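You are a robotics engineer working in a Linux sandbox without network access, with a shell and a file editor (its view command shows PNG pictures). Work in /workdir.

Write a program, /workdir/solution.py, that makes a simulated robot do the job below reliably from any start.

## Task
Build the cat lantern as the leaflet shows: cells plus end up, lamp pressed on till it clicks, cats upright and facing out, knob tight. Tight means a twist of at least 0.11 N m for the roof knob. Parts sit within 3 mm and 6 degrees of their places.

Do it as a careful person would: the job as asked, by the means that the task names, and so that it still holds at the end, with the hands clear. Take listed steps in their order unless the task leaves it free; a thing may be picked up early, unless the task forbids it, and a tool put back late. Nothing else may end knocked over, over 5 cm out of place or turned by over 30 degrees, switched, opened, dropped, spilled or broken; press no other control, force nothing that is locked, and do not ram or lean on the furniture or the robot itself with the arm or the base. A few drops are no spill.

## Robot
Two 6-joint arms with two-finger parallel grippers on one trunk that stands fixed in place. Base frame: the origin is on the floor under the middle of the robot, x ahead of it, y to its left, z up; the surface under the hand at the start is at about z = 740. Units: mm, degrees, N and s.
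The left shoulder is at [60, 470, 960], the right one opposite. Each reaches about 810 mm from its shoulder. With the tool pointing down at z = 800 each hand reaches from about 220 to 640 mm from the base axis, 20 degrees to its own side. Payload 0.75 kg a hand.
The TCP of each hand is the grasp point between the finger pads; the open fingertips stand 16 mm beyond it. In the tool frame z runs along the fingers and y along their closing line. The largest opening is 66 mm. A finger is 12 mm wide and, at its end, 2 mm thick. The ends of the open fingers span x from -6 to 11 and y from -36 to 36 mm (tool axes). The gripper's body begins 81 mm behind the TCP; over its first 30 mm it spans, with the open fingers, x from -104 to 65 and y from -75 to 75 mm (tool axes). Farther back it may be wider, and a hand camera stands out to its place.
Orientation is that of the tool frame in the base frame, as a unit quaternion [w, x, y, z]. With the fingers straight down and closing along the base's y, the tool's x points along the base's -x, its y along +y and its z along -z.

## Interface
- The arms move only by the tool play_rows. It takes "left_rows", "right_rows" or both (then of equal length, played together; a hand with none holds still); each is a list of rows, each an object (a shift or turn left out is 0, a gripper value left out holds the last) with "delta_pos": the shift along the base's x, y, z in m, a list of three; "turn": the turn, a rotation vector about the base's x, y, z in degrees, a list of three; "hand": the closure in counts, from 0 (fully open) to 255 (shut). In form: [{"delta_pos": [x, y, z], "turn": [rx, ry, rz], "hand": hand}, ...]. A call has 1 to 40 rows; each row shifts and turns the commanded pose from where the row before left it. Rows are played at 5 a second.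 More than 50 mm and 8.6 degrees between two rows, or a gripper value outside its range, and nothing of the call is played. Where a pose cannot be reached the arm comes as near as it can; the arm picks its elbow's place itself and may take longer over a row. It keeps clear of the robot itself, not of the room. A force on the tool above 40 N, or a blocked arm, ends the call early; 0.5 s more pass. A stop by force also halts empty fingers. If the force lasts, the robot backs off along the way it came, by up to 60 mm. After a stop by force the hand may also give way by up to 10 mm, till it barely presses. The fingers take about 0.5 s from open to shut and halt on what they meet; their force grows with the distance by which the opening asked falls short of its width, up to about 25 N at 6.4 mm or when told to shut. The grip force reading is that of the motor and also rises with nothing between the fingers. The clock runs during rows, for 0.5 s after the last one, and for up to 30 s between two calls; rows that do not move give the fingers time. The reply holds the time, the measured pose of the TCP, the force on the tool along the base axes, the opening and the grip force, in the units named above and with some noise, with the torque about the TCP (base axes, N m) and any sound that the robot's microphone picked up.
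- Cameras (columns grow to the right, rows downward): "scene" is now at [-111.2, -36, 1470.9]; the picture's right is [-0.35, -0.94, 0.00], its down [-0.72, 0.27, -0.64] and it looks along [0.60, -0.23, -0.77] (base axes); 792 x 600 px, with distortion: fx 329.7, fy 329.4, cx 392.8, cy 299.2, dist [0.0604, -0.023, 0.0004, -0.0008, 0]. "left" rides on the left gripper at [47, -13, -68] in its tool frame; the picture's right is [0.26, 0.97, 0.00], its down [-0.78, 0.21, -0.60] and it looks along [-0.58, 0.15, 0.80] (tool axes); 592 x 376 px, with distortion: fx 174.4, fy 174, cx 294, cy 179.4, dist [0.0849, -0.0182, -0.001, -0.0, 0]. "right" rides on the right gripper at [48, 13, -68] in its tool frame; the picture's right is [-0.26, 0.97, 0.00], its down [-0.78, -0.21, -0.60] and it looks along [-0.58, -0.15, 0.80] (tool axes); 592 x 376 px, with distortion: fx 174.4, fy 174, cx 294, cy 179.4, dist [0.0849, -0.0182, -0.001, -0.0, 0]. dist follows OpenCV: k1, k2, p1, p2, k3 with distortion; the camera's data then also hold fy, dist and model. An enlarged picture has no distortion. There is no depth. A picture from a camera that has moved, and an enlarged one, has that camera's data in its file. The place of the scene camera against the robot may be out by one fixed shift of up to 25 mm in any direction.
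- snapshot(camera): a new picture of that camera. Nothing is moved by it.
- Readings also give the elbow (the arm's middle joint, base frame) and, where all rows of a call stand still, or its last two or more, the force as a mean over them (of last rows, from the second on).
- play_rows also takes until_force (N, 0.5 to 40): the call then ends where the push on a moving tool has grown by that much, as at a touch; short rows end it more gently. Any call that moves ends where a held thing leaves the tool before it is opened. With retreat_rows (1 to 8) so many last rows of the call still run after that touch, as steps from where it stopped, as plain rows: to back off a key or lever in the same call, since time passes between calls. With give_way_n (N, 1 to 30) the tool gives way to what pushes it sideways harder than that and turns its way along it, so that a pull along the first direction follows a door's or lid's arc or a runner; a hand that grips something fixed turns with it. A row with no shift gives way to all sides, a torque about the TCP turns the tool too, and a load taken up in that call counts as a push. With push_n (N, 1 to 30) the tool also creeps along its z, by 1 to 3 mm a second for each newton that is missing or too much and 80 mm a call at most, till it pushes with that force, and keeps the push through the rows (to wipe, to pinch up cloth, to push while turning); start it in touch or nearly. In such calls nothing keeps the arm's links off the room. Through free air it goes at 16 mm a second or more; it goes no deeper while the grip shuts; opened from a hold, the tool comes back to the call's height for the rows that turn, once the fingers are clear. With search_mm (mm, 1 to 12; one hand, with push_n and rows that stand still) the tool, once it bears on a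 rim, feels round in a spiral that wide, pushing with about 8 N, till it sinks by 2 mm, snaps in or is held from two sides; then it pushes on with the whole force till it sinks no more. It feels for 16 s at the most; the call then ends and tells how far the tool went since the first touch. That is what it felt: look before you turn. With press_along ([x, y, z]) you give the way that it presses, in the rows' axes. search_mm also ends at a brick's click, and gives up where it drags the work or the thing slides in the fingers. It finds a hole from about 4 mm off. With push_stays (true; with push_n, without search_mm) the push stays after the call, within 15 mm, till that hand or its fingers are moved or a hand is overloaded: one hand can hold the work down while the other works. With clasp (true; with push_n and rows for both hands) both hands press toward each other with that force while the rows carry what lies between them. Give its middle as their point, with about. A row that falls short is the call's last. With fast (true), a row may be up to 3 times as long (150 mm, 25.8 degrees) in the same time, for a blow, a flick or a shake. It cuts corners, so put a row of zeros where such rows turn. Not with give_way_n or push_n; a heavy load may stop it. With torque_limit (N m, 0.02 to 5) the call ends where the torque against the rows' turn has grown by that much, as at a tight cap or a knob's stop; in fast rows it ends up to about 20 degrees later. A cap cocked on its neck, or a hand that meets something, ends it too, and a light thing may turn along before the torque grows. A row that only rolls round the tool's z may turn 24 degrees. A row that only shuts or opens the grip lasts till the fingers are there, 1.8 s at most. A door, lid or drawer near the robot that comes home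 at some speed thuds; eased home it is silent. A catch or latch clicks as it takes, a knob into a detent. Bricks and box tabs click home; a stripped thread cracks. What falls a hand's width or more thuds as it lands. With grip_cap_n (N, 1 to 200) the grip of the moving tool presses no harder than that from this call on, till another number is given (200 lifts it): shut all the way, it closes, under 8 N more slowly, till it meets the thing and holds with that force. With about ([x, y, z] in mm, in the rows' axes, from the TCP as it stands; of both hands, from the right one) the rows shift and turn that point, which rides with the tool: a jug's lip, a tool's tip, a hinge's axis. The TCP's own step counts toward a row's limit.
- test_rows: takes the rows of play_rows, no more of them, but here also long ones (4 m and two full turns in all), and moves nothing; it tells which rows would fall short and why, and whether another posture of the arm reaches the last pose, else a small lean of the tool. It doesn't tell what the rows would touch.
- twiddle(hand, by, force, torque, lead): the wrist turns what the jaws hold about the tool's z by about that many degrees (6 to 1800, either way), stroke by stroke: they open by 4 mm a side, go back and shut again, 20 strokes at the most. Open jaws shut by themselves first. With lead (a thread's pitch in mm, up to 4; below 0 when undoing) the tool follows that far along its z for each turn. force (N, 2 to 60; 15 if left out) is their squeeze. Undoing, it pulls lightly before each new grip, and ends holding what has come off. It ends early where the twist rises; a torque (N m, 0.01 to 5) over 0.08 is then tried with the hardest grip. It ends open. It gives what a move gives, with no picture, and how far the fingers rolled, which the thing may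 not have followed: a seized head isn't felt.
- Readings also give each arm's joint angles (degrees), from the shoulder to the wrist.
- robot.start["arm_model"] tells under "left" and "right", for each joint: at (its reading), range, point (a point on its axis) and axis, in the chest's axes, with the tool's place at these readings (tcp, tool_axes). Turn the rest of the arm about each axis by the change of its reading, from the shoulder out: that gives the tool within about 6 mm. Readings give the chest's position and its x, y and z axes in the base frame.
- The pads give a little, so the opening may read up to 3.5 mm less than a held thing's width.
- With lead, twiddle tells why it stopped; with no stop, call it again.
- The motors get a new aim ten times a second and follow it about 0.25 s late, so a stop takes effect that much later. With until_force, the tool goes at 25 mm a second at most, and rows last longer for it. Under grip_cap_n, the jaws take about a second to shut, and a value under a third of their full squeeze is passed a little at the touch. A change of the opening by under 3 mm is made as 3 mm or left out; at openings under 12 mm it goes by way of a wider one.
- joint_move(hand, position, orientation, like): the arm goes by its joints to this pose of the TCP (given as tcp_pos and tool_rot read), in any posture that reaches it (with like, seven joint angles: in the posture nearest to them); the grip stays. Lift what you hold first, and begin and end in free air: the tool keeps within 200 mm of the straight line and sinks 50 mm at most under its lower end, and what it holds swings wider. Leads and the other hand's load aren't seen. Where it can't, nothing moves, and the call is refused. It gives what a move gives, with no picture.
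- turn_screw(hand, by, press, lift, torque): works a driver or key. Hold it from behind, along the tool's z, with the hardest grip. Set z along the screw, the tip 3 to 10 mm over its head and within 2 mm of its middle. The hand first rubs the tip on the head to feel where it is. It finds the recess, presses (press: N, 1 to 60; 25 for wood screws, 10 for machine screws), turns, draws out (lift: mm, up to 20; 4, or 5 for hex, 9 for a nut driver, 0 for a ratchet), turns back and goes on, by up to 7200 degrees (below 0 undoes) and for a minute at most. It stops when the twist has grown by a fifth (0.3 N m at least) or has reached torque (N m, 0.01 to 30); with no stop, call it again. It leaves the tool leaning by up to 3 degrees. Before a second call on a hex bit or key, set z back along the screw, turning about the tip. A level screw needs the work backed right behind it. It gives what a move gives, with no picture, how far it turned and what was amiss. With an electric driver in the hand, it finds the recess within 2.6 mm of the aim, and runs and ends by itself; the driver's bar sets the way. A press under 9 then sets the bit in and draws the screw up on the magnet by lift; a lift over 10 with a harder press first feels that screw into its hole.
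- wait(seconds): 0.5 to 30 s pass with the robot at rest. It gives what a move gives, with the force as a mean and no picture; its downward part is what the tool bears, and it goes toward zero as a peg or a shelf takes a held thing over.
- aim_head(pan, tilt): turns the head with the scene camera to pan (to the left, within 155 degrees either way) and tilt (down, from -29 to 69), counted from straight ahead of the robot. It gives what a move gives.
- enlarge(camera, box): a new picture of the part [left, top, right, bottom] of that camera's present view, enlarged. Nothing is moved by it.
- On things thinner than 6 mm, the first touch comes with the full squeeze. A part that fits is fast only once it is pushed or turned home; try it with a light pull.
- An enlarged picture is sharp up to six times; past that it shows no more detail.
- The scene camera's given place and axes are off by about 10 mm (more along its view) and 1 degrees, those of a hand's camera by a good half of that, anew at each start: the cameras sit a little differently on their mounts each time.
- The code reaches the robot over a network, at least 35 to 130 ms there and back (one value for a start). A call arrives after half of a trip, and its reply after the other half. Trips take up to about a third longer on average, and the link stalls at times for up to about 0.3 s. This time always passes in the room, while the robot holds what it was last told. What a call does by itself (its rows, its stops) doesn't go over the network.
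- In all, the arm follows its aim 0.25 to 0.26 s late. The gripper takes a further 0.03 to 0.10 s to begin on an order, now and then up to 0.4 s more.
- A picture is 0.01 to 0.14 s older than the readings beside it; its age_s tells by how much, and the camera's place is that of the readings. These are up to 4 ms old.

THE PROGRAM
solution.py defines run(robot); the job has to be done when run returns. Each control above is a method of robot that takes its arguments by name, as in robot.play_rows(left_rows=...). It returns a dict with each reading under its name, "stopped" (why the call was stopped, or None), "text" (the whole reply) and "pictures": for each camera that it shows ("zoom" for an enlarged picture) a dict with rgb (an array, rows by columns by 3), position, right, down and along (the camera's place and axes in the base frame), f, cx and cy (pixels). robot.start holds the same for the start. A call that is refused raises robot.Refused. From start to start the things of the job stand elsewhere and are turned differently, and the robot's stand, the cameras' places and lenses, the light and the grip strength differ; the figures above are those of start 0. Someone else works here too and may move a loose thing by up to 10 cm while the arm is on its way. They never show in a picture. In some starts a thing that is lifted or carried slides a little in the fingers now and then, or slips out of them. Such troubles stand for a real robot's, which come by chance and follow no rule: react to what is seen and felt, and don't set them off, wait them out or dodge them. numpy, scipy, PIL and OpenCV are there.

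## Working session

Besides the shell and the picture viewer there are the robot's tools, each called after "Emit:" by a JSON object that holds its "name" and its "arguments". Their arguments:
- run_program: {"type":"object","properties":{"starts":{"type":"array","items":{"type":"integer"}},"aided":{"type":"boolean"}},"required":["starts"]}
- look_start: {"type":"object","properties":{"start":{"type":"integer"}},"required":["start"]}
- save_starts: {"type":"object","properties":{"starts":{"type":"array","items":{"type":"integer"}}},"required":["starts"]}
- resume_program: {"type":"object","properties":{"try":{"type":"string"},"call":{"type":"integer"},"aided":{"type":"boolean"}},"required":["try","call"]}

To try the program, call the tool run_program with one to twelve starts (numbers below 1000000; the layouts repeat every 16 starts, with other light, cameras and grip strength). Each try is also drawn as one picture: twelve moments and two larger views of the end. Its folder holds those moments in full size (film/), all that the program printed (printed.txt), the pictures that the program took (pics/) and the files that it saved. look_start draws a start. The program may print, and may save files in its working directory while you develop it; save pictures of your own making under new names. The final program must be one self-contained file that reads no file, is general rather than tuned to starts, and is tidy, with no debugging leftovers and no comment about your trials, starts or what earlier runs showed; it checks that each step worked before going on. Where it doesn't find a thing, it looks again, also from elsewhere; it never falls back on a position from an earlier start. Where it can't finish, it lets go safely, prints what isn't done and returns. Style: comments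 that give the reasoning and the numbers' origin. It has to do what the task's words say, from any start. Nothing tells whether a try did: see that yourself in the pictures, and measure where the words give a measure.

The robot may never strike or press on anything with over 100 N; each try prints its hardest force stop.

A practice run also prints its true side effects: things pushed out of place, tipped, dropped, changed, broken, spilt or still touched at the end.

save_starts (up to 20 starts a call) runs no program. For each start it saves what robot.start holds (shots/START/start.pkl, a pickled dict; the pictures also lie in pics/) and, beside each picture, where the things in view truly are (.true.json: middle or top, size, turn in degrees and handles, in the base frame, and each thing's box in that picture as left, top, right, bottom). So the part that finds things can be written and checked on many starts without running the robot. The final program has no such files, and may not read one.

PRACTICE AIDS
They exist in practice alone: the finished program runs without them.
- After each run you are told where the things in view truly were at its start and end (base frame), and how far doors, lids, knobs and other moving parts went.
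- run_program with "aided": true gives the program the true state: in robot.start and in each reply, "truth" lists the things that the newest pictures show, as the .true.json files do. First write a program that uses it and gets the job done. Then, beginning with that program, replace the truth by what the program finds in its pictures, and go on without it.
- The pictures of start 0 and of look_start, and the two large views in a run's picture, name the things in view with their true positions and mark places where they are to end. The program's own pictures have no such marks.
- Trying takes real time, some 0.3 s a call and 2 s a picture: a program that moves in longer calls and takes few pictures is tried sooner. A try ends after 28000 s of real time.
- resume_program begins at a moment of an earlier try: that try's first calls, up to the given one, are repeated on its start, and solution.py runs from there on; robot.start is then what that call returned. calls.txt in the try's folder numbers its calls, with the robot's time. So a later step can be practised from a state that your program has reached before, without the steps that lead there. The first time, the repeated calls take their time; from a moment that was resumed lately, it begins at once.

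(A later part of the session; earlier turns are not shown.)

```bash
cd /workdir && cat src/0*.py src/10_geometry.py src/20_shapes.py src/25_gripper.py
```

```text
import cv2
import numpy as np
from scipy.spatial import cKDTree
from scipy.spatial.transform import Rotation

# ---------------------------------------------------------------- poses
# A pose is a 4x4 matrix in mm.  A small change of one is a 6-vector in its own
# axes: a shift in mm, then a turn in degrees.

X, Y, Z = np.eye(3)
RAD = np.pi / 180
norm = np.linalg.norm


def unit(v):
    return v / np.maximum(norm(v, axis=-1, keepdims=True), 1e-12)


def turn(vector):
    """The rotation matrix of a rotation vector in degrees."""
    return cv2.Rodrigues(np.asarray(vector, float) * RAD)[0]


def turn_of(R):
    return Rotation.from_matrix(R[:3, :3]).as_rotvec(degrees=True)


def pose(p=(0, 0, 0), R=None):
    T = np.eye(4)
    T[:3, 3] = p
    if R is not None:
        T[:3, :3] = R
    return T


def at(x=0, y=0, z=0, yaw=0):
    return pose((x, y, z), turn(Z * yaw))


def inv(T):
    return pose(-T[:3, :3].T @ T[:3, 3], T[:3, :3].T)


def carry(T, points):
    return np.asarray(points, float) @ T[:3, :3].T + T[:3, 3]


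def nudged(T, change):
    return T @ pose(change[:3], turn(change[3:]))


def change_of(A, B):
    """The change that nudges pose A into pose B."""
    D = inv(A) @ B
    return np.r_[D[:3, 3], turn_of(D)]


def shifted(T, shift):
    return pose(T[:3, 3] + shift, T[:3, :3])


def spread(shift, angle):
    """The covariance of a pose from its standard deviations in mm and degrees."""
    return np.diag(np.r_[np.ones(3) * shift, np.ones(3) * angle] ** 2)


def transfer(T):
    """The matrix that turns a change of a frame into that of a frame fixed to it at T."""
    A = np.zeros((6, 6))
    A[:3, :3] = A[3:, 3:] = T[:3, :3].T
    A[:3, 3:] = T[:3, :3].T @ np.cross(np.eye(3), T[:3, 3]).T * RAD
    return A


def heading(angle):
    return np.array([np.cos(angle * RAD), np.sin(angle * RAD), 0])


def bearing(v):
    return np.arctan2(v[1], v[0]) / RAD


def wrapped(angle, period=360):
    return (angle + period / 2) % period - period / 2


def angle_between(a, b):
    return np.arccos(np.clip(unit(a) @ unit(b), -1, 1)) / RAD


# ---------------------------------------------------------------- shapes

class Shape:
    """A surface: triangles with their colours, and the edges that may show in a picture."""

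    def __init__(self, triangles, colours, edges, normals, sharp):
        self.triangles, self.colours = triangles, colours
        self.edges, self.normals, self.sharp = edges, normals, sharp
        corners = triangles.reshape(-1, 3)
        self.low, self.high = corners.min(0), corners.max(0)
        self.middle = (self.low + self.high) / 2
        self.radius = norm(corners - self.middle, axis=1).max()

    def moved(self, T):
        return Shape(carry(T, self.triangles), self.colours, carry(T, self.edges),
                     self.normals @ T[:3, :3].T, self.sharp)

    def around(self, count, phase=0):
        return joined(*(self.moved(at(yaw=phase + k * 360 / count)) for k in range(count)))


def joined(*shapes):
    return Shape(*(np.concatenate([getattr(s, name) for s in shapes])
                   for name in ('triangles', 'colours', 'edges', 'normals', 'sharp')))


def loft(layers, colour):
    """The closed surface through outlines given as (corners, z).

    Corners run anticlockwise; layers go up the outside and down into any hollow.
    colour is one RGB value, or one for each band from the bottom cap to the top cap.
    """
    rings = [np.c_[outline, np.full(len(outline), z)] for outline, z in layers]
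    rings = np.array([rings[0] * 0 + rings[0].mean(0), *rings, rings[-1] * 0 + rings[-1].mean(0)])
    ahead = np.roll(rings, -1, axis=1)
    a, b, c, d = rings[:-1], ahead[:-1], ahead[1:], rings[1:]
    normal = unit(np.cross(c - a, d - b))
    paint = np.broadcast_to(np.reshape(colour, (-1, 1, 3)), a.shape).astype(float)
    triangles = np.concatenate([np.stack([a, b, c], 2)[1:], np.stack([a, c, d], 2)[:-1]])
    colours = np.concatenate([paint[1:], paint[:-1]])
    edges = np.concatenate([np.stack([a, b], 2)[1:], np.stack([a, d], 2)[1:-1]]).reshape(-1, 2, 3)
    normals = np.concatenate([np.stack([normal[:-1], normal[1:]], 2),
                              np.stack([np.roll(normal, 1, axis=1), normal], 2)[1:-1]]).reshape(-1, 2, 3)
    # Faces that meet at over 35 degrees, or differ in colour, show their edge from any side.
    sharp = (normals[:, 0] * normals[:, 1]).sum(1) < np.cos(35 * RAD)
    sharp[:paint[1:, :, 0].size] |= (paint[1:] != paint[:-1]).any(2).ravel()
    return Shape(triangles.reshape(-1, 3, 3), colours.reshape(-1, 3), edges, normals, sharp)


def polygon(count, radius, phase=0):
    return radius * np.array([heading(phase + k * 360 / count)[:2] for k in range(count)])


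def slab(x0, x1, y0, y1):
    return np.array([[x1, y1], [x0, y1], [x0, y0], [x1, y0]], float)


def rectangle(x, y):
    return slab(-x / 2, x / 2, -y / 2, y / 2)


def lathe(profile, colour, count=24, phase=0):
    return loft([(polygon(count, r, phase), z) for r, z in profile], colour)


def block(x, y, z0, z1, colour):
    return loft([(rectangle(x, y), z0), (rectangle(x, y), z1)], colour)
# ---------------------------------------------------------------- the kit
# Sizes are measured in enlarged pictures of the parts, to about 0.1 mm.  The board's frame has
# its origin on the board under the middle of the lantern's base, x away from the robot, z up.

BROWN, GREY, BLACK, WOOD = (150, 80, 50), (70, 65, 65), (25, 20, 18), (215, 180, 115)
CREAM, ORANGE, STEEL, WHITE = (215, 200, 175), (245, 150, 40), (170, 160, 150), (240, 235, 230)
BLUE, GOLD, AMBER, YELLOW = (40, 40, 110), (210, 160, 50), (235, 170, 100), (240, 220, 100)

BOARD_X, BOARD_Y, TABLE_Z = 135, 369, -14    # half sizes; the table lies one board's thickness lower
CORNER = 54.0                                # from the lantern's middle to a post
SILL = 20.6                                  # height of the sockets and of the sills between them
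CUP = 15.5                                   # from the middle to a cell's cup
POST_HOLDERS = [(-7.8 + 55 * i, 122 + 50 * j) for i in range(3) for j in range(2)]
PANEL_RACKS = [(-7.8 + 55 * i, 245 + 80 * j) for i in range(3) for j in range(2)]
CELL_RINGS = [(-88, 245 + 45 * i) for i in range(3)]
FRAME_REST = (66, -170, 9)


def triangle(flat, apex):
    """A triangle with cut corners, one of them toward -x, by its sides' distances from the middle."""
    y = (apex - flat / 2) / np.sin(60 * RAD)
    return np.array([turn(Z * 120 * k) @ [flat, side * y, 0] for k in range(3) for side in (-1, 1)])[:, :2]


def rib(bevel):
    """The outline of one of a post's three ribs, which lies toward -x between two grooves."""
    radius, groove = 8.5 - bevel, 1.85 + bevel
    lip = np.arcsin(groove / radius) / RAD
    outer = [radius * heading(a) for a in np.linspace(120 + lip, 240 - lip, 5)]
    return np.array(outer + [turn(Z * 240) @ [3.3, -groove, 0], turn(Z * 120) @ [3.3, groove, 0]])[:, :2]


BASE = joined(
    lathe([(69, 0), (69, 7.1), (68, 8)], BROWN, 6, 30),
    block(6, 42, 8, SILL - 0.1, BROWN).moved(at(CORNER * np.cos(30 * RAD))).around(6),
    loft([(triangle(7.25, 9.25), 8), (triangle(7.25, 9.25), SILL), (triangle(4.95, 6.95), SILL),
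          (triangle(4.05, 6.05), SILL - 1.2), (triangle(4.05, 6.05), 8.5)], BROWN).moved(at(CORNER)).around(6, 30),
    lathe([(9.47, 8), (9.47, 26.5), (8.4, 26.5), (7.45, 25.5), (7.45, 8.5)], BROWN).moved(at(CUP)).around(3),
    lathe([(4, 8), (4, 65.5), (3, 66.6)], STEEL, 16))
BOARD = joined(
    block(2 * BOARD_X, 2 * BOARD_Y, TABLE_Z, 0, WOOD),
    block(8.8, 27.6, 0, 7.6, GREY).moved(at(63.4)).around(3),
    *(lathe([(10.4, 0), (10.4, 12.6), (8.3, 12.6), (8.3, 0.5)], GREY, 16).moved(at(*p)) for p in CELL_RINGS),
    *(lathe([(9.9, 0), (9.9, 12.5), (7.5, 12.5), (7.5, 0.5)], GREY, 16).moved(at(*p)) for p in POST_HOLDERS),
    *(loft([(rectangle(10.6, 54.7), 0), (rectangle(10.6, 54.7), 12), (rectangle(4, 47.7), 12),
            (rectangle(4, 47.7), 0.5)], GREY).moved(at(*p)) for p in PANEL_RACKS))
POST = joined(
    loft([(triangle(3, 5), 0), (triangle(3.9, 5.9), 0.9), (triangle(3.9, 5.9), 11.2)], BLACK),
    loft([(rib(0), 11.2), (rib(0), 83), (rib(0.9), 84)], BLACK).around(3),
    lathe([(3.8, 11.2), (3.8, 84)], BLACK, 6, 30),
    lathe([(2.95, 84), (2.95, 89.3), (1.35, 90.9)], BLACK, 12))
PANEL = block(3, 46.5, 0, 70.7, CREAM)
FRAME = joined(
    block(10, 38.5, 0.8, 7.7, ORANGE).moved(at(CORNER * np.cos(30 * RAD))).around(6),
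    lathe([(3.4, 1.3), (4.7, 0), (9.05, 0), (9.05, 8), (4.7, 8), (3.4, 6.7), (3.4, 1.3)], ORANGE, 16)
    .moved(at(CORNER)).around(6, 30))
CELL = lathe([(6.3, 0), (7, 0.8), (7, 34.2), (7, 48.7), (6.2, 49.5), (2.7, 49.5), (2.7, 50.1)],
             [BLUE] * 3 + [WHITE] * 3 + [STEEL] * 2)
LAMP = lathe([(4.2, 8), (4.2, 1.1), (5.3, 0), (22.75, 0), (22.75, 8.9), (10, 8.9), (10, 18.4), (4.9, 18.6), (4.9, 20.2)],
             [WHITE] * 8 + [YELLOW] * 2, 32)
DIFFUSER = lathe([(10.5, 14), (10.5, 1), (11.5, 0), (13.5, 0), (13.5, 13.5), (12.35, 16.2), (3, 17.8)], AMBER, 32)
KNOB = lathe([(4.3, 9), (4.3, 0.8), (5.1, 0), (9.2, 0), (9.2, 9.6), (13.4, 12.4), (13.4, 22.6), (9.6, 25.9), (4, 26.8)], GOLD)
ROOF = joined(
    loft([(slab(38.2, 40.2, -15, 15), 0), (slab(38.2, 41.4, -15, 15), 2), (slab(38.2, 41.4, -15, 15), 6.8)], BROWN).around(6),
    lathe([(68, 6.8), (68, 9.3), (16, 33.9), (16, 47)], BROWN, 6, 30),
    lathe([(3.8, 47), (3.8, 56)], STEEL, 12))
# ---------------------------------------------------------------- the robot and the room
# The hand is measured in the scene camera's pictures and given in the tool's frame.

def box(x0, x1, y0, y1, z0, z1):
    return loft([(slab(x0, x1, y0, y1), z0), (slab(x0, x1, y0, y1), z1)], GREY)


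def finger(way):
    """A finger whose tip touches y = 0, from sections (z, x from, x to, y from, y to)."""
    sections = [(-78, -15, 21, 7, 32), (-56, -27, 25, 7.4, 33), (-42, -22.8, 20, 6, 27.7), (16, -1.6, 8.5, 0, 1.7)]
    return loft([(slab(x0, x1, *sorted((way * y0, way * y1))), z) for z, x0, x1, y0, y1 in sections], GREY)


FINGERS = [finger(1), finger(-1)]
# The rail, the wrist, the housing and its stalk on the back of the hand, and the hand's camera.
PALMS = {side: joined(box(-20, 22, -75, 75, -111, -75), box(-28, 28, -28, 28, -200, -111),
                      box(-106, -55, -23, 23, -142, -92), box(-55, -20, -18, 18, -135, -88),
                      box(34, 66, y - 15, y + 15, -92, -60)) for side, y in (('left', -13), ('right', 13))}
LOWER_ARM = box(-42, 42, -34, 34, -300, 22)
PINCH = np.array([3.4, 0, 11])                   # the middle of the pads, 5 mm behind the tips
DECK = box(-150, 180, -620, 620, 700, 835)       # the plate that the arms stand on, in the robot's frame
# The leaflet leans back behind the board; this wedge holds it wherever it is put.
LEAFLET = loft([(slab(138 + z / 2, 400, -330, 330), z) for z in range(0, 300, 20)], WHITE)cat: 'src/0*.py': No such file or directory
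```

```bash
cd /workdir && cat src/30_vision.py src/35_plan_view.py src/40_arm.py
```

```text
# ---------------------------------------------------------------- seeing
# Poses are measured by laying the edges of the shapes over those of a picture.

class Frame:
    """An uncertain pose in a parent frame (the board, if none), and the shape that stands there."""

    def __init__(self, T, cov=None, parent=None, shape=None):
        self.T, self.cov, self.parent, self.shape = T, cov, parent, shape

    def place(self):
        return self.T if self.parent is None else self.parent.place() @ self.T

    def rides_on(self, other):
        return self is other or self.parent is not None and self.parent.rides_on(other)

    def attach(self, parent):
        self.T = self.place() if parent is None else inv(parent.place()) @ self.place()
        self.parent = parent


class View:
    """An enlarged picture (these have no distortion) and the frame of its camera."""

    def __init__(self, picture, camera):
        self.camera, self.covers = camera, []
        self.f, self.centre = picture['f'], np.array([picture['cx'], picture['cy']])
        self.rgb = np.asarray(picture['rgb'], np.float32)
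        self.size = np.array(self.rgb.shape[1::-1])
        self.smooth = cv2.GaussianBlur(self.rgb, (0, 0), 0.9)
        self.gx = cv2.Sobel(self.smooth, cv2.CV_32F, 1, 0, scale=1 / 8)
        self.gy = cv2.Sobel(self.smooth, cv2.CV_32F, 0, 1, scale=1 / 8)
        # Most pixels lie on no edge, so the median slope is the camera's grain.
        self.faint = max(2.0, 2.5 * np.median(np.hypot(self.gx[::3, ::3], self.gy[::3, ::3])))
        self.found = self.distances = None

    def freeze(self, covers):
        """Makes the view fit to keep: notes where its camera and the robot's own parts now are."""
        self.camera = Frame(self.camera.place()) if self.camera.parent else self.camera
        self.covers = [Frame(thing.place(), shape=thing.shape) for thing in covers]
        return self

    def pixels(self, points):
        """Where points given in the camera's axes show."""
        return points[..., :2] / np.maximum(points[..., 2:], 1e-6) * self.f + self.centre

    def project(self, points):
        return self.pixels(carry(inv(self.camera.place()), points))

    def rays(self, pixels):
        flat = (np.asarray(pixels, float) - self.centre) / self.f
        return np.concatenate([flat, np.ones_like(flat[..., :1])], -1)

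    def on_level(self, pixels, z):
        """The points at height z that these pixels show."""
        T = self.camera.place()
        way = self.rays(pixels) @ T[:3, :3].T
        return T[:3, 3] + way * ((z - T[2, 3]) / way[..., 2:])

    def inside(self, pixels, border=4):
        return ((pixels > border) & (pixels < self.size - 1 - border)).all(-1)

    def read(self, image, pixels):
        grid = np.asarray(pixels, np.float32).reshape(len(pixels), -1, 2)
        values = cv2.remap(image, grid, None, cv2.INTER_LINEAR, borderMode=cv2.BORDER_REPLICATE)
        return values.reshape(*np.shape(pixels)[:-1], -1)

    def edge_distances(self):
        """For each of 8 directions, every pixel's distance to the nearest edge that faces that way."""
        if self.distances is None:
            best = np.argmax(self.gx ** 2 + self.gy ** 2, 2)[..., None]
            gx, gy = (np.take_along_axis(g, best, 2)[..., 0] for g in (self.gx, self.gy))
            self.found = cv2.Canny((gx * 16).astype(np.int16), (gy * 16).astype(np.int16),
                                   16 * self.faint, 16 * 1.8 * self.faint, L2gradient=True) > 0
            way = np.arctan2(gy, gx) * (8 / np.pi)
            self.distances = np.array([cv2.distanceTransform(
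                (~self.found | (np.abs(wrapped(way - k, 8)) > 0.9)).astype(np.uint8), cv2.DIST_L2, 3)
                for k in range(8)])
        return self.distances

    def surfaces(self, things):
        """The triangles that face the camera within its view, in its axes, and whose they are."""
        back = inv(self.camera.place())
        low, high = self.rays([[0, 0], self.size])[:, :2]
        found, owners = [np.zeros((0, 3, 3))], [np.zeros((0, 2), int)]
        for k, thing in enumerate(things):
            t = carry(back @ thing.place(), thing.shape.triangles)
            out = (t[..., :2] < low * t[..., 2:]).all(1) | (t[..., :2] > high * t[..., 2:]).all(1)
            keep = np.flatnonzero(~out.any(1))
            keep = keep[(np.cross(t[keep, 0], t[keep, 1]) * t[keep, 2]).sum(1) < 0]
            found.append(t[keep])
            owners.append(np.c_[np.full(len(keep), k), keep])
        return np.concatenate(found), np.concatenate(owners)

    def covered(self, things):
        """A picture that is 1 where these things show."""
        mask = np.zeros(self.size[::-1], np.uint8)
        for corners in self.surfaces(things)[0]:
            kept = []
            for a, b in zip(corners, np.roll(corners, -1, axis=0)):
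                kept += [a] if a[2] > 5 else []
                kept += [a + (b - a) * (5 - a[2]) / (b[2] - a[2])] if (a[2] > 5) != (b[2] > 5) else []
            if kept:
                cv2.fillConvexPoly(mask, np.round(self.pixels(np.array(kept))).astype(np.int32), 1)
        return mask

    def cast(self, triangles, pixels):
        """The depth of the nearest of these triangles at each pixel, and its index (-1 for none)."""
        rays = self.rays(pixels).astype(np.float32)
        sides = np.cross(triangles, np.roll(triangles, -1, axis=1))
        volume = (sides[:, 0] * triangles[:, 2]).sum(1)
        walls = unit(sides).astype(np.float32)
        depth, index = np.full(len(rays), np.inf), np.full(len(rays), -1)
        for start in range(0, len(rays), 1000):
            i, j = np.nonzero(np.logical_and.reduce([rays[start:start + 1000] @ walls[:, k].T <= 0
                                                     for k in range(3)]))
            i += start
            far = volume[j] / np.minimum((rays[i] * sides[j].sum(1)).sum(1), -1e-9)
            order = np.argsort(-far)
            depth[i[order]], index[i[order]] = far[order], j[order]
        return depth, index


class Outline:
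    """Points along those edges of some things that a view should show."""

    def __init__(self, view, things, others, most=700, whole=False):
        self.view, self.things = view, things
        back = inv(view.camera.place())
        ends, owner = [], []
        for k, thing in enumerate(things):
            T, shape = back @ thing.place(), thing.shape
            e = carry(T, shape.edges)
            facing = ((shape.normals @ T[:3, :3].T) * unit(e[:, :1])).sum(2) < 0
            shows = (facing[:, 0] != facing[:, 1]) | (shape.sharp & facing.any(1))
            ends.append(e[shows & (e[..., 2].max(1) > 20)])
            owner.append(np.full(len(ends[-1]), k))
        ends, owner = np.concatenate(ends), np.concatenate(owner)
        # Cut edges short 20 mm before the camera, then space points evenly in the picture.
        for a, b in ((0, 1), (1, 0)):
            near = ends[:, a, 2] < 20
            part = (20 - ends[near, a, 2:]) / (ends[near, b, 2:] - ends[near, a, 2:])
            ends[near, a] += part * (ends[near, b] - ends[near, a])
        px = view.pixels(ends)
        length = norm(px[:, 1] - px[:, 0], axis=1)
        length[(px < 0).all(1).any(1) | (px > view.size).all(1).any(1)] = 0
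        total = np.cumsum(length)
        along = np.arange(2, total[-1] if len(total) else 0, 4.0)
        edge = np.searchsorted(total, along)
        part = (1 - (total[edge] - along) / length[edge])[:, None]
        pixels = px[edge, 0] * (1 - part) + px[edge, 1] * part
        keep = np.flatnonzero(view.inside(pixels, 6))
        keep = keep[::1 + len(keep) // (2 * most)]
        edge, part, pixels = edge[keep], part[keep], pixels[keep]
        depth = 1 / ((1 - part[:, 0]) / ends[edge, 0, 2] + part[:, 0] / ends[edge, 1, 2])
        solid = things if whole else things + [t for t in others if t not in things] + view.covers
        front = view.cast(view.surfaces(solid)[0], pixels)[0]
        keep = np.flatnonzero(front > depth - 0.3)
        edge = edge[keep]
        self.pixels, self.owner = pixels[keep], owner[edge]
        self.points = view.rays(self.pixels) * depth[keep, None]
        self.normal = unit(px[edge, 1] - px[edge, 0]) @ [[0, 1], [-1, 0]]
        # An edge is found to about 0.4 pixel, and the shapes are true to about 0.1 mm.
        self.noise = np.hypot(0.4, 0.1 * view.f / depth[keep])

    def motion(self, free):
        """How each point moves in the picture with a change of the free frames: points x 2 x 6n."""
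        view, p = self.view, self.points
        lens = np.zeros((len(p), 2, 3))
        lens[:, 0, 0] = lens[:, 1, 1] = view.f / p[:, 2]
        lens[:, :, 2] = -view.f * p[:, :2] / p[:, 2:] ** 2
        columns = []
        for frame in free:
            T = inv(view.camera.place()) @ frame.place()
            sign = np.array([int(t.rides_on(frame)) for t in self.things]) - view.camera.rides_on(frame)
            swing = np.cross(T[:3, :3].T, (p - T[:3, 3])[:, None]).transpose(0, 2, 1) * RAD
            columns.append(np.concatenate([lens @ T[:3, :3], lens @ swing], 2) * sign[self.owner, None, None])
        return np.concatenate(columns, 2)

    def candidates(self, reach):
        """The three clearest edges across each point: their offsets in pixels and their weights."""
        view, steps = self.view, np.arange(-reach - 1, reach + 2)
        spots = self.pixels[:, None] + steps[:, None] * self.normal[:, None]
        n, gx, gy = self.normal[:, None, None], view.read(view.gx, spots), view.read(view.gy, spots)
        across = norm(gx * n[..., 0] + gy * n[..., 1], axis=2) / 1.5
        aslant = norm(gx * n[..., 1] - gy * n[..., 0], axis=2) / 1.5
        a, b, c = across[:, :-2], across[:, 1:-1], across[:, 2:]
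        peak = (b > a) & (b >= c) & (b > view.faint) & (aslant[:, 1:-1] < 0.6 * b)
        offset = steps[1:-1] + 0.5 * (a - c) / np.minimum(a - 2 * b + c, -1e-6) * peak
        weight = peak * b / (b + 3 * view.faint)
        best = np.argsort(-weight, 1)[:, :3]
        return np.take_along_axis(offset, best, 1), np.take_along_axis(weight, best, 1)

    def agreement(self):
        """Which points have an edge of the picture right under them."""
        if not len(self.pixels):
            return np.zeros(0, bool)
        offset, weight = self.candidates(4)
        return ((weight > 0) & (np.abs(offset) < 0.8 + 1.5 * self.noise[:, None])).any(1)


def block_diagonal(blocks):
    M = np.zeros((6 * len(blocks),) * 2)
    for k, b in enumerate(blocks):
        M[6 * k:6 * k + 6, 6 * k:6 * k + 6] = b
    return M


def search(outlines, free, cov):
    """The change, within the reach of cov, that brings the outlines nearest to edges of the pictures.

    Many guesses are scored, and the best ones bred, while the tolerated distance shrinks.
    """
    random = np.random.default_rng(0)
    root = np.linalg.cholesky(cov)
    picks = [slice(None, None, 1 + len(o.pixels) // 220) for o in outlines]
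    moves = [o.motion(free)[pick] @ root for o, pick in zip(outlines, picks)]
    flat = np.concatenate(moves).reshape(-1, len(cov))
    power, axes = np.linalg.eigh(flat.T @ flat / len(flat))
    swing = np.sqrt(np.maximum(power, 1e-9))
    tolerance = 1.5
    while np.prod(np.maximum(1, 2.5 * swing / tolerance)) > 3000:
        tolerance *= 1.15
    guesses = random.standard_normal((4000, len(cov))) * 1.25 * (swing > 0.3 * tolerance)
    guesses[0] = 0
    while True:
        score = -0.004 * (guesses ** 2).sum(1)
        for o, pick, move in zip(outlines, picks, moves):
            distances = o.view.edge_distances()
            way = np.round(np.arctan2(o.normal[pick, 1], o.normal[pick, 0]) * 8 / np.pi).astype(int) % 8
            u, v = (np.clip(np.float32(guesses) @ np.float32(move[:, k] @ axes).T + o.pixels[pick, k] + 0.5,
                            0, o.view.size[k] - 1).astype(np.int32) for k in (0, 1))
            near = distances[way, v, u] / tolerance
            score += (1 / (1 + near * near)).sum(1) / (len(flat) / 2)
        best = guesses[np.argsort(-score)[:50]]
        if tolerance <= 1.5:
            return root @ axes @ best[0]
        jitter = np.minimum(0.7 * tolerance / swing, 0.4)
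        guesses = np.r_[best, np.repeat(best, 24, 0) + random.standard_normal((1200, len(cov))) * jitter]
        tolerance = max(1.5, 0.7 * tolerance)


def fit(views, things, free, others, wide=True):
    """Moves the free frames till the things lie on the pictures' edges, within their covariances.

    Returns the share of the outline that agrees, the number of its points and the new covariances.
    """
    first = [frame.T for frame in free]
    cov = block_diagonal([frame.cov for frame in free])
    prior = np.linalg.inv(cov)
    information = prior
    for reach in ((0,) if wide else ()) + (6, 3):
        outlines = [o for o in (Outline(view, things, others) for view in views) if len(o.pixels) > 5]
        if not outlines:
            return 0.0, 0, [frame.cov for frame in free]
        if reach == 0:
            step = search(outlines, free, cov)
        else:
            J = np.concatenate([(o.motion(free) * o.normal[..., None]).sum(1) for o in outlines])
            offset, weight = (np.concatenate(c) for c in zip(*(o.candidates(reach) for o in outlines)))
            noise = np.concatenate([o.noise for o in outlines])[:, None]
            gone = np.concatenate([change_of(T, frame.T) for T, frame in zip(first, free)])
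            step = np.zeros(len(cov))
            for slack in np.geomspace(reach / 2.5, reach / 8, 7):
                miss = offset - (J @ step)[:, None]
                like = weight * np.exp(-0.5 * miss ** 2 / (slack ** 2 + noise ** 2))
                # Neighbouring points err alike, so about eight of them count as one.
                share = like / (like.sum(1, keepdims=True) + 0.15) / noise ** 2 / 8
                information = prior + (J * share.sum(1)[:, None]).T @ J
                step = np.linalg.solve(information, J.T @ (share * offset).sum(1) - prior @ gone)
        for k, frame in enumerate(free):
            frame.T = nudged(frame.T, step[6 * k:6 * k + 6])
    agree = ((weight > 0) & (np.abs(offset - (J @ step)[:, None]) < 0.6 + 1.5 * noise)).any(1)
    after = np.linalg.inv(information)
    return agree.mean(), len(agree), [after[k:k + 6, k:k + 6] for k in range(0, len(after), 6)]
# ---------------------------------------------------------------- finding the board from far off

def drawn_flat(eye, things, corner, size, step):
    """The things as seen from eye, thrown onto the board's plane: rows along y, step mm a pixel."""
    image = np.zeros((size[1], size[0], 3), np.float32)
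    triangles = np.concatenate([carry(t.place(), t.shape.triangles) for t in things])
    colours = np.concatenate([t.shape.colours for t in things])
    rays = triangles - eye
    shown = np.flatnonzero(((np.cross(rays[:, 0], rays[:, 1]) * rays[:, 2]).sum(1) < 0)
                           & (rays[..., 2].max(1) < -20))
    spots = (eye - rays * eye[2] / np.minimum(rays[..., 2:], -20))[..., :2]
    spots = np.round((spots - corner) / step * 16).astype(np.int32)
    for k in shown[np.argsort(triangles[shown, :, 2].mean(1))]:
        cv2.fillConvexPoly(image, spots[k], colours[k].tolist(), cv2.LINE_8, 4)
    return image


def contrast(image, valid, blur):
    """How each pixel's colour stands out from its surroundings, whatever the light."""
    weight = valid[..., None].astype(np.float32)
    level = np.log(image + 30) * weight
    around = cv2.GaussianBlur(level, (0, 0), blur) / (cv2.GaussianBlur(weight, (0, 0), blur)[..., None] + 1e-3)
    return np.tanh(2 * (level - around)) * weight


def board_offset(view, things, covers, reach, yaws):
    """The shift and turn in the board's plane that take a camera to its place, and the match (0 to 1).

    The picture is thrown onto that plane, and a drawing of the things is slid over it.
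    """
    step, half = 3, np.array([BOARD_X, BOARD_Y])
    drawing = drawn_flat(view.camera.place()[:3, 3], things, -half, 2 * half // step, step)
    pattern = contrast(drawing, drawing.any(2), 10)
    size = 2 * (half + reach) // step
    grid = np.stack([*np.meshgrid(np.arange(size[0]), np.arange(size[1])), np.zeros(size[::-1])], -1)
    grid = grid * step - [*(half + reach), 0]
    covered = view.covered(covers)
    best = (-1, None)
    for yaw in yaws:
        pixels = view.project(carry(at(yaw=yaw), grid))
        valid = view.inside(pixels) & (view.read(covered, pixels)[..., 0] == 0)
        seen = contrast(view.read(view.smooth, pixels), valid, 10)
        power = cv2.matchTemplate(np.float32(valid), (pattern ** 2).sum(2), cv2.TM_CCORR)
        clutter = cv2.matchTemplate((seen ** 2).sum(2), np.ones_like(pattern[..., 0]), cv2.TM_CCORR)
        score = cv2.matchTemplate(seen, pattern, cv2.TM_CCORR) / np.sqrt(
            np.maximum(power, 0.2 * (pattern ** 2).sum()) * np.maximum(clutter, 1))
        _, top, _, spot = cv2.minMaxLoc(score)
        if top > best[0]:
            best = (top, inv(at(yaw=yaw) @ at(*(np.array(spot) * step - reach))))
    return best[1], best[0]


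def register(view, frame, things, others, reach):
    """Moves a frame that bears a camera, from up to reach mm off, till its picture fits the things."""
    offset, match = board_offset(view, things, others, reach, range(-9, 10, 3))
    frame.T = offset @ frame.T
    # What is left after that is mostly a swing of the camera about the board's middle.
    J = transfer(frame.T)
    frame.cov = J @ spread((3, 3, 8), 2) @ J.T
    for _ in range(2):
        agree, count, (cov,) = fit([view], things, [frame], others)
        frame.cov = 0.1 * frame.cov + cov
    frame.cov = cov
    return agree if match > 0.25 else 0
# ---------------------------------------------------------------- kinematics
# Lengths as in robot.start["arm_model"].  Joints: waist, shoulder, elbow, forearm roll, wrist
# pitch, wrist roll.  The limits keep some degrees from the joints' ends, from a straight elbow
# (11 degrees) and from a straight wrist, where the robot's own solver might change posture.

UPPER_ARM, FOREARM, HAND = np.array([59.55, 0, 300]), 300, 199.744
LOWEST = np.array([-120, -60, 26, -160, 10, -168])
HIGHEST = np.array([120, 66, 160, 160, 120, 168])


def about(axis, angle):
    """Rotation matrices about the coordinate axis 0, 1 or 2, for any number of angles."""
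    c, s = np.cos(np.asarray(angle) * RAD), np.sin(np.asarray(angle) * RAD)
    R = np.zeros(c.shape + (3, 3))
    i, j = (axis + 1) % 3, (axis + 2) % 3
    R[..., axis, axis], R[..., i, i], R[..., j, j], R[..., i, j], R[..., j, i] = 1, c, c, -s, s
    return R


def chain(q):
    """The tool's pose in the shoulder's frame, and a point and the axis of each joint."""
    R = [about(2, q[0])]
    for axis, angle in zip((1, 1, 2, 1, 2), q[1:]):
        R.append(R[-1] @ about(axis, angle))
    elbow = R[1] @ UPPER_ARM
    wrist = elbow + R[2][:, 2] * FOREARM
    points = np.array([0 * Z, 0 * Z, elbow, wrist, wrist, wrist])
    axes = np.array([r[:, k] for r, k in zip(R, (2, 1, 1, 2, 1, 2))])
    return pose(wrist + R[5][:, 2] * HAND, R[5]), points, axes


def leverage(q, point):
    """How a point on the tool shifts (mm) and turns (degrees) with a degree of each joint: 6 x 6."""
    _, points, axes = chain(q)
    return np.c_[np.cross(axes, point - points) * RAD, axes].T


def joints_for(T):
    """The joints, elbow up, that give these tool poses; a straight elbow where out of reach."""
    wrist = T[..., :3, 3] - T[..., :3, 2] * HAND
    upper, crank = norm(UPPER_ARM), np.arctan2(UPPER_ARM[0], UPPER_ARM[2])
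    bend = np.arccos(np.clip(((wrist ** 2).sum(-1) - upper ** 2 - FOREARM ** 2) / (2 * upper * FOREARM), -1, 1))
    lean = (np.arctan2(norm(wrist[..., :2], axis=-1), wrist[..., 2])
            - np.arctan2(FOREARM * np.sin(bend), upper + FOREARM * np.cos(bend)))
    waist = np.arctan2(wrist[..., 1], wrist[..., 0])
    M = np.swapaxes(about(2, waist / RAD) @ about(1, (lean + bend) / RAD), -1, -2) @ T[..., :3, :3]
    return np.stack([waist, lean - crank, bend + crank, np.arctan2(M[..., 1, 2], M[..., 0, 2]),
                     np.arccos(np.clip(M[..., 2, 2], -1, 1)), np.arctan2(M[..., 2, 1], -M[..., 2, 0])], -1) / RAD


def room_in_joints(q):
    return np.minimum(q - LOWEST, HIGHEST - q).min(-1)


def weight_on_joints(q):
    """The torques (N m) of the arm's own weight, from the masses of a ViperX 300's links."""
    T, points, axes = chain(q)
    elbow, wrist = points[2:4]
    masses = ((1, 0.79, 0.68 * elbow), (2, 0.32, elbow + 0.35 * (wrist - elbow)),
              (3, 0.41, elbow + 0.84 * (wrist - elbow)), (4, 0.115, wrist + 45 * T[:3, 2]),
              (5, 0.6, wrist + 120 * T[:3, 2] - 12 * T[:3, 0]))
    return sum(kg * 0.00981 * (np.cross(Z, middle - points) * axes).sum(1) * (np.arange(6) <= link)
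               for link, kg, middle in masses)
```

```bash
cd /workdir && cat src/45_hand.py src/50_room.py src/52_parts.py src/55_finding.py
```

```text
# ---------------------------------------------------------------- an arm

SAG = np.array([0, 0.13, 0.17, 0.8, 0.8, 0.8])       # degrees that a joint gives per N m
PLAY = np.array([0.2, 0.8, 0.45, 0.2, 0.22, 0.2])    # degrees that friction leaves it behind its command
WIDEST = 66.0
# What is unknown of an arm at first: the zeros of its joints, its shoulder's place against the
# board (as far as the scene camera is off) and its camera's place on the hand.
DOUBT = np.array([0.6, 0.6, 0.6, 2.5, 2.5, 2.5, 15, 15, 5, 0.3, 0.3, 1.5, 5, 5, 5, 0.6, 0.6, 0.6])
SCATTER = spread(0.4, 0.15)                          # what a calibrated arm is still off by


def quaternion_pose(position, q):
    return pose(position, Rotation.from_quat(np.roll(q, -1)).as_matrix())


def camera_pose(picture):
    axes = np.array([picture['right'], picture['down'], picture['along']]).T
    return pose(picture['position'], Rotation.from_matrix(axes).as_matrix())


class Arm:
    """An arm, its calibration against the board, and moves that allow for its soft joints."""

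    def __init__(self, robot, side):
        self.robot, self.side = robot, side
        self.sign = 1 if side == 'left' else -1
        self.shoulder = at(60, 470 * self.sign, 960)
        self.stand = self.shoulder
        self.errors, self.doubt, self.sightings = np.zeros(18), np.diag(DOUBT ** 2), []
        self.local = np.eye(4)
        self.tool = Frame(np.eye(4))
        self.lens = inv(self.reading(robot.start)) @ camera_pose(robot.start['pictures'][side])
        self.camera = Frame(self.lens, parent=self.tool)
        self.fingers = [Frame(np.eye(4), parent=self.tool, shape=shape) for shape in FINGERS]
        self.forearm = Frame(np.eye(4), shape=LOWER_ARM)
        self.body = [*self.fingers, Frame(np.eye(4), parent=self.tool, shape=PALMS[side]), self.forearm]
        self.read(robot.start)
        self.bias, self.play = np.zeros(6), PLAY.copy()
        self.sent = chain(self.q - SAG * weight_on_joints(self.q))[0]

    def reading(self, reply):
        return quaternion_pose(reply[self.side + '_tcp_pos'], reply[self.side + '_tool_rot'])

    def read(self, reply):
        """Takes the readings.  Joint angles and tool pose are both rounded, so they are averaged."""
        q = np.delete(reply[self.side + '_joint angles'], 2) * np.array([-self.sign, 1, 1] * 2)
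        q[5] *= -self.sign
        T, told = chain(q)[0], inv(self.shoulder) @ self.reading(reply)
        J = leverage(q, T[:3, 3])
        miss = np.r_[told[:3, 3] - T[:3, 3], turn_of(told @ inv(T))]
        self.q = q + np.linalg.solve(J.T @ J + 2 * np.eye(6), J.T @ miss)
        self.width = reply[self.side + '_gripper_width']
        self.force = np.array(reply[self.side + '_ft_force'])
        self.update()

    def update(self):
        self.tool.T = self.tool_at(self.q)
        self.camera.T = nudged(self.lens, self.errors[12:])
        for finger, way in zip(self.fingers, (1, -1)):
            finger.T = at(y=way * self.width / 2)
        self.forearm.T = self.tool.T @ self.wrist(self.q)

    def wrist(self, q):
        """The forearm's end in the tool's frame."""
        q = q + self.errors[:6]
        return pose(-HAND * Z, about(2, -q[5]) @ about(1, -q[4]))

    def base(self):
        return self.local @ nudged(self.stand, self.errors[6:12])

    def tool_at(self, q):
        """Where the tool truly is, in the board's frame, at these joint readings."""
        return self.base() @ chain(q + self.errors[:6])[0]

    def joints(self, T):
        return joints_for(inv(self.base()) @ T) - self.errors[:6]

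    def camera_at(self, q):
        """The camera's pose at these readings, and how it changes with each of the errors."""
        T = chain(q + self.errors[:6])[0] @ nudged(self.lens, self.errors[12:])
        J = np.kron(np.eye(2), T[:3, :3].T) @ leverage(q + self.errors[:6], T[:3, 3])
        return nudged(self.stand, self.errors[6:12]) @ T, np.c_[J, transfer(T), np.eye(6)]

    def tool_doubt(self):
        J = transfer(inv(self.camera.T)) @ self.camera_at(self.q)[1]
        return J @ self.doubt @ J.T + SCATTER

    def calibrate(self):
        """Adds the tool's pose as just measured, and finds the errors that explain all such poses."""
        J = transfer(self.camera.T)
        self.sightings.append((self.q, self.camera.place(), np.linalg.inv(J @ (self.tool.cov + SCATTER) @ J.T)))
        for _ in range(3):
            information, pull = np.diag(DOUBT ** -2), -self.errors / DOUBT ** 2
            for q, seen, weight in self.sightings:
                T, J = self.camera_at(q)
                miss = change_of(T, seen)
                weight = weight / (1 + miss @ weight @ miss / 12)
                information, pull = information + J.T @ weight @ J, pull + J.T @ weight @ miss
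            self.doubt = np.linalg.inv(information)
            self.errors = self.errors + self.doubt @ pull
        self.local = np.eye(4)
        self.update()

    def follow(self, path, learn=True, **options):
        """Moves through these joint readings, a row for each, and returns the last reply.

        Each joint is commanded ahead by its play.  The last row takes that back: a joint
        left straining against its friction would creep on.
        """
        path = np.array([self.q, *path])
        last = len(path) - 1
        commands = []
        for k in [*range(1, last + 1), last]:
            way = np.clip((path[min(k + 1, last)] - path[max(k - 2, 0)]) / 0.05, -1, 1)
            rest = path[k] - SAG * weight_on_joints(path[k]) + self.bias
            commands.append(rest + self.play * way)
        reply = self.send([chain(q)[0] for q in commands + [commands[-1], rest]], **options)
        if learn and not reply['stopped']:
            miss = np.clip(path[-1] - self.q, -1, 1) * (np.abs(way) > 0.9)
            self.bias += 0.55 * miss
            self.play = np.clip(self.play + 0.2 * miss * way, 0.5 * PLAY, 1.6 * PLAY)
        return reply

    def send(self, poses, **options):
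        """Plays rows that take the commanded pose through these poses of the shoulder's frame."""
        rows = []
        for T in poses:
            shift, swing = T[:3, 3] - self.sent[:3, 3], turn_of(T @ inv(self.sent))
            count = int(max(norm(shift) / 49, norm(swing) / 8.5)) + 1
            rows += [{'delta_pos': (shift / count / 1000).tolist(), 'turn': (swing / count).tolist()}] * count
            self.sent = T
        for start in range(0, len(rows), 40):
            reply = self.robot.play_rows(**{self.side + '_rows': rows[start:start + 40]}, **options)
            self.read(reply)
            if reply['stopped']:
                self.sent = chain(self.q - SAG * weight_on_joints(self.q) + self.bias)[0]
                break
        return reply

    def swing(self, stops):
        """Goes by the joints through these joint readings, nearly as fast as rows may."""
        path, q = [], self.q
        for goal in stops:
            probes = [chain(p)[0] for p in np.linspace(q, goal, 9)]
            steps = np.array([change_of(a, b) for a, b in zip(probes, probes[1:])])
            count = int(8 * max(norm(steps[:, :3], axis=1).max() / 42, norm(steps[:, 3:], axis=1).max() / 8)) + 1
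            path += list(np.linspace(q, goal, count + 1)[1:])
            q = goal
        # The last two rows are halved, so that the arm does not swing past its goal.
        before = ([self.q] + path)[-2]
        return self.follow(path[:-1] + [0.4 * before + 0.6 * q, 0.1 * before + 0.9 * q, q])

    def slide(self, T, pace=15, **options):
        """Goes straight to a tool pose, by pace mm a row."""
        change = change_of(self.tool.T, T)
        count = int(max(norm(change[:3]) / pace, norm(change[3:]) / 4)) + 1
        return self.follow([self.joints(nudged(self.tool.T, change * k / count)) for k in range(1, count + 1)],
                           **options)

    def grip(self, width):
        """Sets the opening; 0 shuts the fingers with their full force."""
        counts = int(np.clip(round(255 * (1 - width / WIDEST)), 0, 255))
        reply = self.robot.play_rows(**{self.side + '_rows': [{'hand': counts}]})
        self.read(reply)
        return reply
# ---------------------------------------------------------------- keeping clear

def sprinkled(shape, gap):
    """Points all over a shape, about gap mm apart."""
    points = []
    for a, b, c in shape.triangles:
        steps = np.linspace(0, 1, int(2 * max(norm(b - a), norm(c - a), norm(c - b)) / gap) + 2)
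        u, v = (w[np.add.outer(steps, steps) < 1.001, None] for w in np.meshgrid(steps, steps))
        points.append(a + u * (b - a) + v * (c - a))
    points = np.concatenate([shape.triangles.reshape(-1, 3), *points])
    return points[np.unique(np.floor(points / gap), axis=0, return_index=True)[1]]


TIP_POINTS = sprinkled(FINGERS[0], 3)
TIP_POINTS = TIP_POINTS[TIP_POINTS[:, 2] > -16]
ROOT_POINTS = sprinkled(FINGERS[0], 8)
ROOT_POINTS = ROOT_POINTS[ROOT_POINTS[:, 2] < -14]
PALM_POINTS = {side: sprinkled(shape, 12) for side, shape in PALMS.items()}
FOREARM_POINTS = sprinkled(LOWER_ARM, 22)


def hand_points(side, width):
    """Points on the fingers' ends, on their roots and on the rest of the hand."""
    pairs = [np.r_[p + Y * width / 2, p * [1, -1, 1] - Y * width / 2] for p in (TIP_POINTS, ROOT_POINTS)]
    return [*pairs, PALM_POINTS[side]]


class Room:
    """The height of what stands on the table, on a millimetre grid in the board's frame."""

    CORNER, SIZE = np.array([-480, -760]), (900, 1520)

    def __init__(self, things):
        heights = np.full(self.SIZE[::-1], TABLE_Z, np.float32)
        triangles = np.concatenate([carry(t.place(), t.shape.triangles) for t in things])
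        triangles = triangles[np.cross(triangles[:, 1] - triangles[:, 0], triangles[:, 2] - triangles[:, 0])[:, 2] > 1e-6]
        spots = np.round((triangles[..., :2] - self.CORNER) * 16).astype(np.int32)
        tops = triangles[..., 2].max(1)
        for k in np.argsort(tops):
            cv2.fillConvexPoly(heights, spots[k], float(tops[k]), cv2.LINE_8, 4)
        self.grown = {0: heights}

    def height(self, points, margin=0):
        """The greatest height within margin mm of each point."""
        if margin not in self.grown:
            less = max(m for m in self.grown if m < margin)
            disc = cv2.getStructuringElement(cv2.MORPH_ELLIPSE, (2 * (margin - less) + 1,) * 2)
            self.grown[margin] = cv2.dilate(self.grown[less], disc)
        u, v = (np.clip((points[..., k] - self.CORNER[k] + 0.5).astype(np.int32), 0, self.SIZE[k] - 1) for k in (0, 1))
        return self.grown[margin][v, u]

    def clear(self, poses, points, margin):
        """For each pose, whether these points of its frame stay margin mm from everything."""
        poses = poses.astype(np.float32)
        placed = np.float32(points) @ poses[:, :3, :3].transpose(0, 2, 1) + poses[:, None, :3, 3]
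        return (placed[..., 2] > self.height(placed, margin) + margin).all(1)

    def takes_hand(self, poses, side, width, margins):
        """For each tool pose, whether the fingers' ends, their roots and the palm keep their margins."""
        good = np.ones(len(poses), bool)
        for points, margin in zip(hand_points(side, width), margins):
            good[good] = self.clear(poses[good], points, margin)
        return good
# ---------------------------------------------------------------- the kinds of parts

class Kind:
    """A shape, how often it repeats in a turn about its z, and the ways that it can lie."""

    def __init__(self, name, shape, folds, rests):
        self.name, self.shape, self.folds = name, shape, folds
        self.points = sprinkled(shape, 3)
        self.rests = [about(2, yaw) @ about(1, tilt) for tilt, yaws in rests for yaw in yaws]


class Part(Frame):
    def __init__(self, kind, T):
        super().__init__(T, shape=kind.shape)
        self.kind, self.points = kind, kind.points

    def middle(self):
        return carry(self.place(), self.shape.middle)


CELLS = Kind('cell', CELL, 24, [(0, [0]), (90, range(0, 360, 15))])
LAMPS = Kind('lamp', LAMP, 24, [(0, [0]), (147, range(0, 360, 30))])
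DIFFUSERS = Kind('diffuser', DIFFUSER, 24, [(0, [0]), (180, [0]), (90, range(0, 360, 20))])
POSTS = Kind('post', POST, 3, [(90, range(0, 360, 10))])
PANELS = Kind('panel', PANEL, 1, [(90, range(0, 360, 10)), (-90, range(0, 360, 10))])
FRAMES = Kind('top frame', FRAME, 6, [(0, range(0, 60, 5))])
ROOFS = Kind('roof', ROOF, 6, [(0, range(0, 60, 5))])
KNOBS = Kind('knob', KNOB, 24, [(0, [0]), (180, [0]), (90, range(0, 360, 20))])
# ---------------------------------------------------------------- finding loose parts
# Edges that no known thing explains mark the spots.  There each way that a part can lie is
# tried against the edges, and the best guesses are fitted and checked for their colours.

SEARCHED = (-250, 165, -480, 540)     # the table's near part, from its edge to the leaflet: x, x, y, y


def doubt_at(part, shift, angle):
    """A part's covariance from deviations along and about the board's axes, at the part's middle."""
    J = transfer(inv(pose(part.middle())) @ part.place())
    return J @ spread(shift, angle) @ J.T


def sightings(views, part, most=3):
    """The views that show a part largest."""
    sizes = [v.f / carry(inv(v.camera.place()), part.middle())[2] * v.inside(v.project(part.middle()), -10) for v in views]
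    return [views[k] for k in np.argsort(sizes)[::-1][:most] if sizes[k] > 0]


def tint(view, known):
    """The light's colour in a view, as logarithms: the board's wood shows it."""
    spots = np.stack(np.meshgrid(np.arange(8, view.size[0], 16), np.arange(8, view.size[1], 16)), -1).reshape(-1, 2)
    triangles, owners = view.surfaces(known + view.covers)
    index = view.cast(triangles, spots)[1]
    wood = (index >= 0) & (owners[index] == [0, 0])[:, 0] & np.all(np.abs(view.on_level(spots, 0)) < [BOARD_X, BOARD_Y, 1], 1)
    if wood.sum() < 20:
        return np.zeros(3)
    return np.log(np.percentile(view.read(view.smooth, spots[wood]), 60, axis=0) + 12) - np.log(np.array(WOOD) + 12)


def colours_seen(view, part, others):
    """The colours that a part should have on a grid of pixels over it, and those that the picture has."""
    corners = view.project(carry(part.place(), part.points[::5]))
    grid = np.linspace(corners.min(0), corners.max(0), 22)
    spots = np.stack(np.meshgrid(*grid.T), -1).reshape(-1, 2)
    spots = spots[view.inside(spots)]
    triangles, owners = view.surfaces([part] + [t for t in others if t is not part] + view.covers)
    index = view.cast(triangles, spots)[1]
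    mine = (index >= 0) & (owners[index, 0] == 0) if len(owners) else np.zeros(len(spots), bool)
    if not mine.any():
        return np.zeros((2, 0, 3))
    return part.shape.colours[owners[index[mine], 1]], view.read(view.smooth, spots[mine])


def stray_spots(view, known):
    """Pixels round which a view has many edges that the known things do not explain."""
    view.edge_distances()
    explained = cv2.dilate(view.covered(view.covers), np.ones((9, 9), np.uint8))
    for spot in np.round(Outline(view, known, [], most=20000).pixels).astype(int):
        cv2.circle(explained, tuple(spot.tolist()), 4, 1, -1)
    v, u = np.nonzero(view.found & (explained == 0))
    slope = norm(np.hypot(view.gx[v, u], view.gy[v, u]), axis=1)
    ground = view.on_level(np.c_[u, v], 10)
    mm = carry(inv(view.camera.place()), ground)[:, 2] / view.f
    x0, x1, y0, y1 = SEARCHED
    length = np.histogram2d(ground[:, 0], ground[:, 1], [np.arange(x0, x1 + 40, 3), np.arange(y0, y1, 3)],
                            weights=np.clip(mm, 0, 1.5) * slope / (slope + 8 * view.faint))[0]
    length = cv2.GaussianBlur(length.astype(np.float32), (0, 0), 2.7) * 46
    i, j = np.nonzero((length == cv2.dilate(length, np.ones((7, 7)))) & (length > 5))
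    best = np.argsort(-length[i, j])[:25]
    return view.project(np.c_[x0 + 3 * i + 1.5, y0 + 3 * j + 1.5, np.full(len(i), 10)][best])


def guesses(kind, view, spot):
    """The ways that a part of this kind can lie under a pixel: level, or leaning on the board's edge."""
    for R in kind.rests:
        for level, lean in ((0, 0), (TABLE_Z, 0), (TABLE_Z, 15), (TABLE_Z, 30)):
            turned = (kind.points - kind.shape.middle) @ R.T
            middle = view.on_level(spot, level - turned[:, 2].min())
            beyond = np.abs(middle[:2]) - [BOARD_X, BOARD_Y]
            if lean:
                sides = np.flatnonzero((np.abs(beyond) < 15) & (beyond.max() < 15) & (R[2, 2] > 0.9))
                tilts = [turn(np.cross(Z, np.eye(3)[k] * np.sign(middle[k])) * lean) for k in sides]
            else:
                tilts = [np.eye(3)] if (beyond.max() > -5 if level else beyond.max() < 12) else []
            for tilt in tilts:
                middle = view.on_level(spot, level - (turned @ tilt[2]).min())
                part = Part(kind, pose(middle, tilt @ R) @ pose(-kind.shape.middle))
                part.cov = doubt_at(part, (2, 2, 2 if lean else 0.3), (6, 6, 6) if lean else (0.7, 0.7, 6))
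                yield part


def slid_to_edges(part, view):
    """Slides a guess over the table to where its outline fits best; returns how much that stands out."""
    outline = Outline(view, [part], [], most=45, whole=True)
    if len(outline.pixels) < 12:
        return 0
    middle = part.middle()
    scale = view.f / carry(inv(view.camera.place()), middle)[2]
    step = max(1, round(1.1 * scale))
    reach = int(min(0.7 * part.shape.radius + 4, 26) * scale / step)
    offsets = np.arange(-reach, reach + 1) * step
    way = np.round(np.arctan2(outline.normal[:, 1], outline.normal[:, 0]) * 8 / np.pi).astype(int) % 8
    u, v = (np.clip(outline.pixels[:, k, None].astype(int) + offsets, 0, view.size[k] - 1) for k in (0, 1))
    near = view.edge_distances()[way[:, None, None], v[:, :, None], u[:, None]] / max(1.3, 1.1 * scale)
    score = (1 / (1 + near * near)).mean(0)
    i, j = np.unravel_index(score.argmax(), score.shape)
    part.T = shifted(part.T, view.on_level(view.project(middle) + offsets[[j, i]], middle[2]) - middle)
    return score.max() - score.mean()
```

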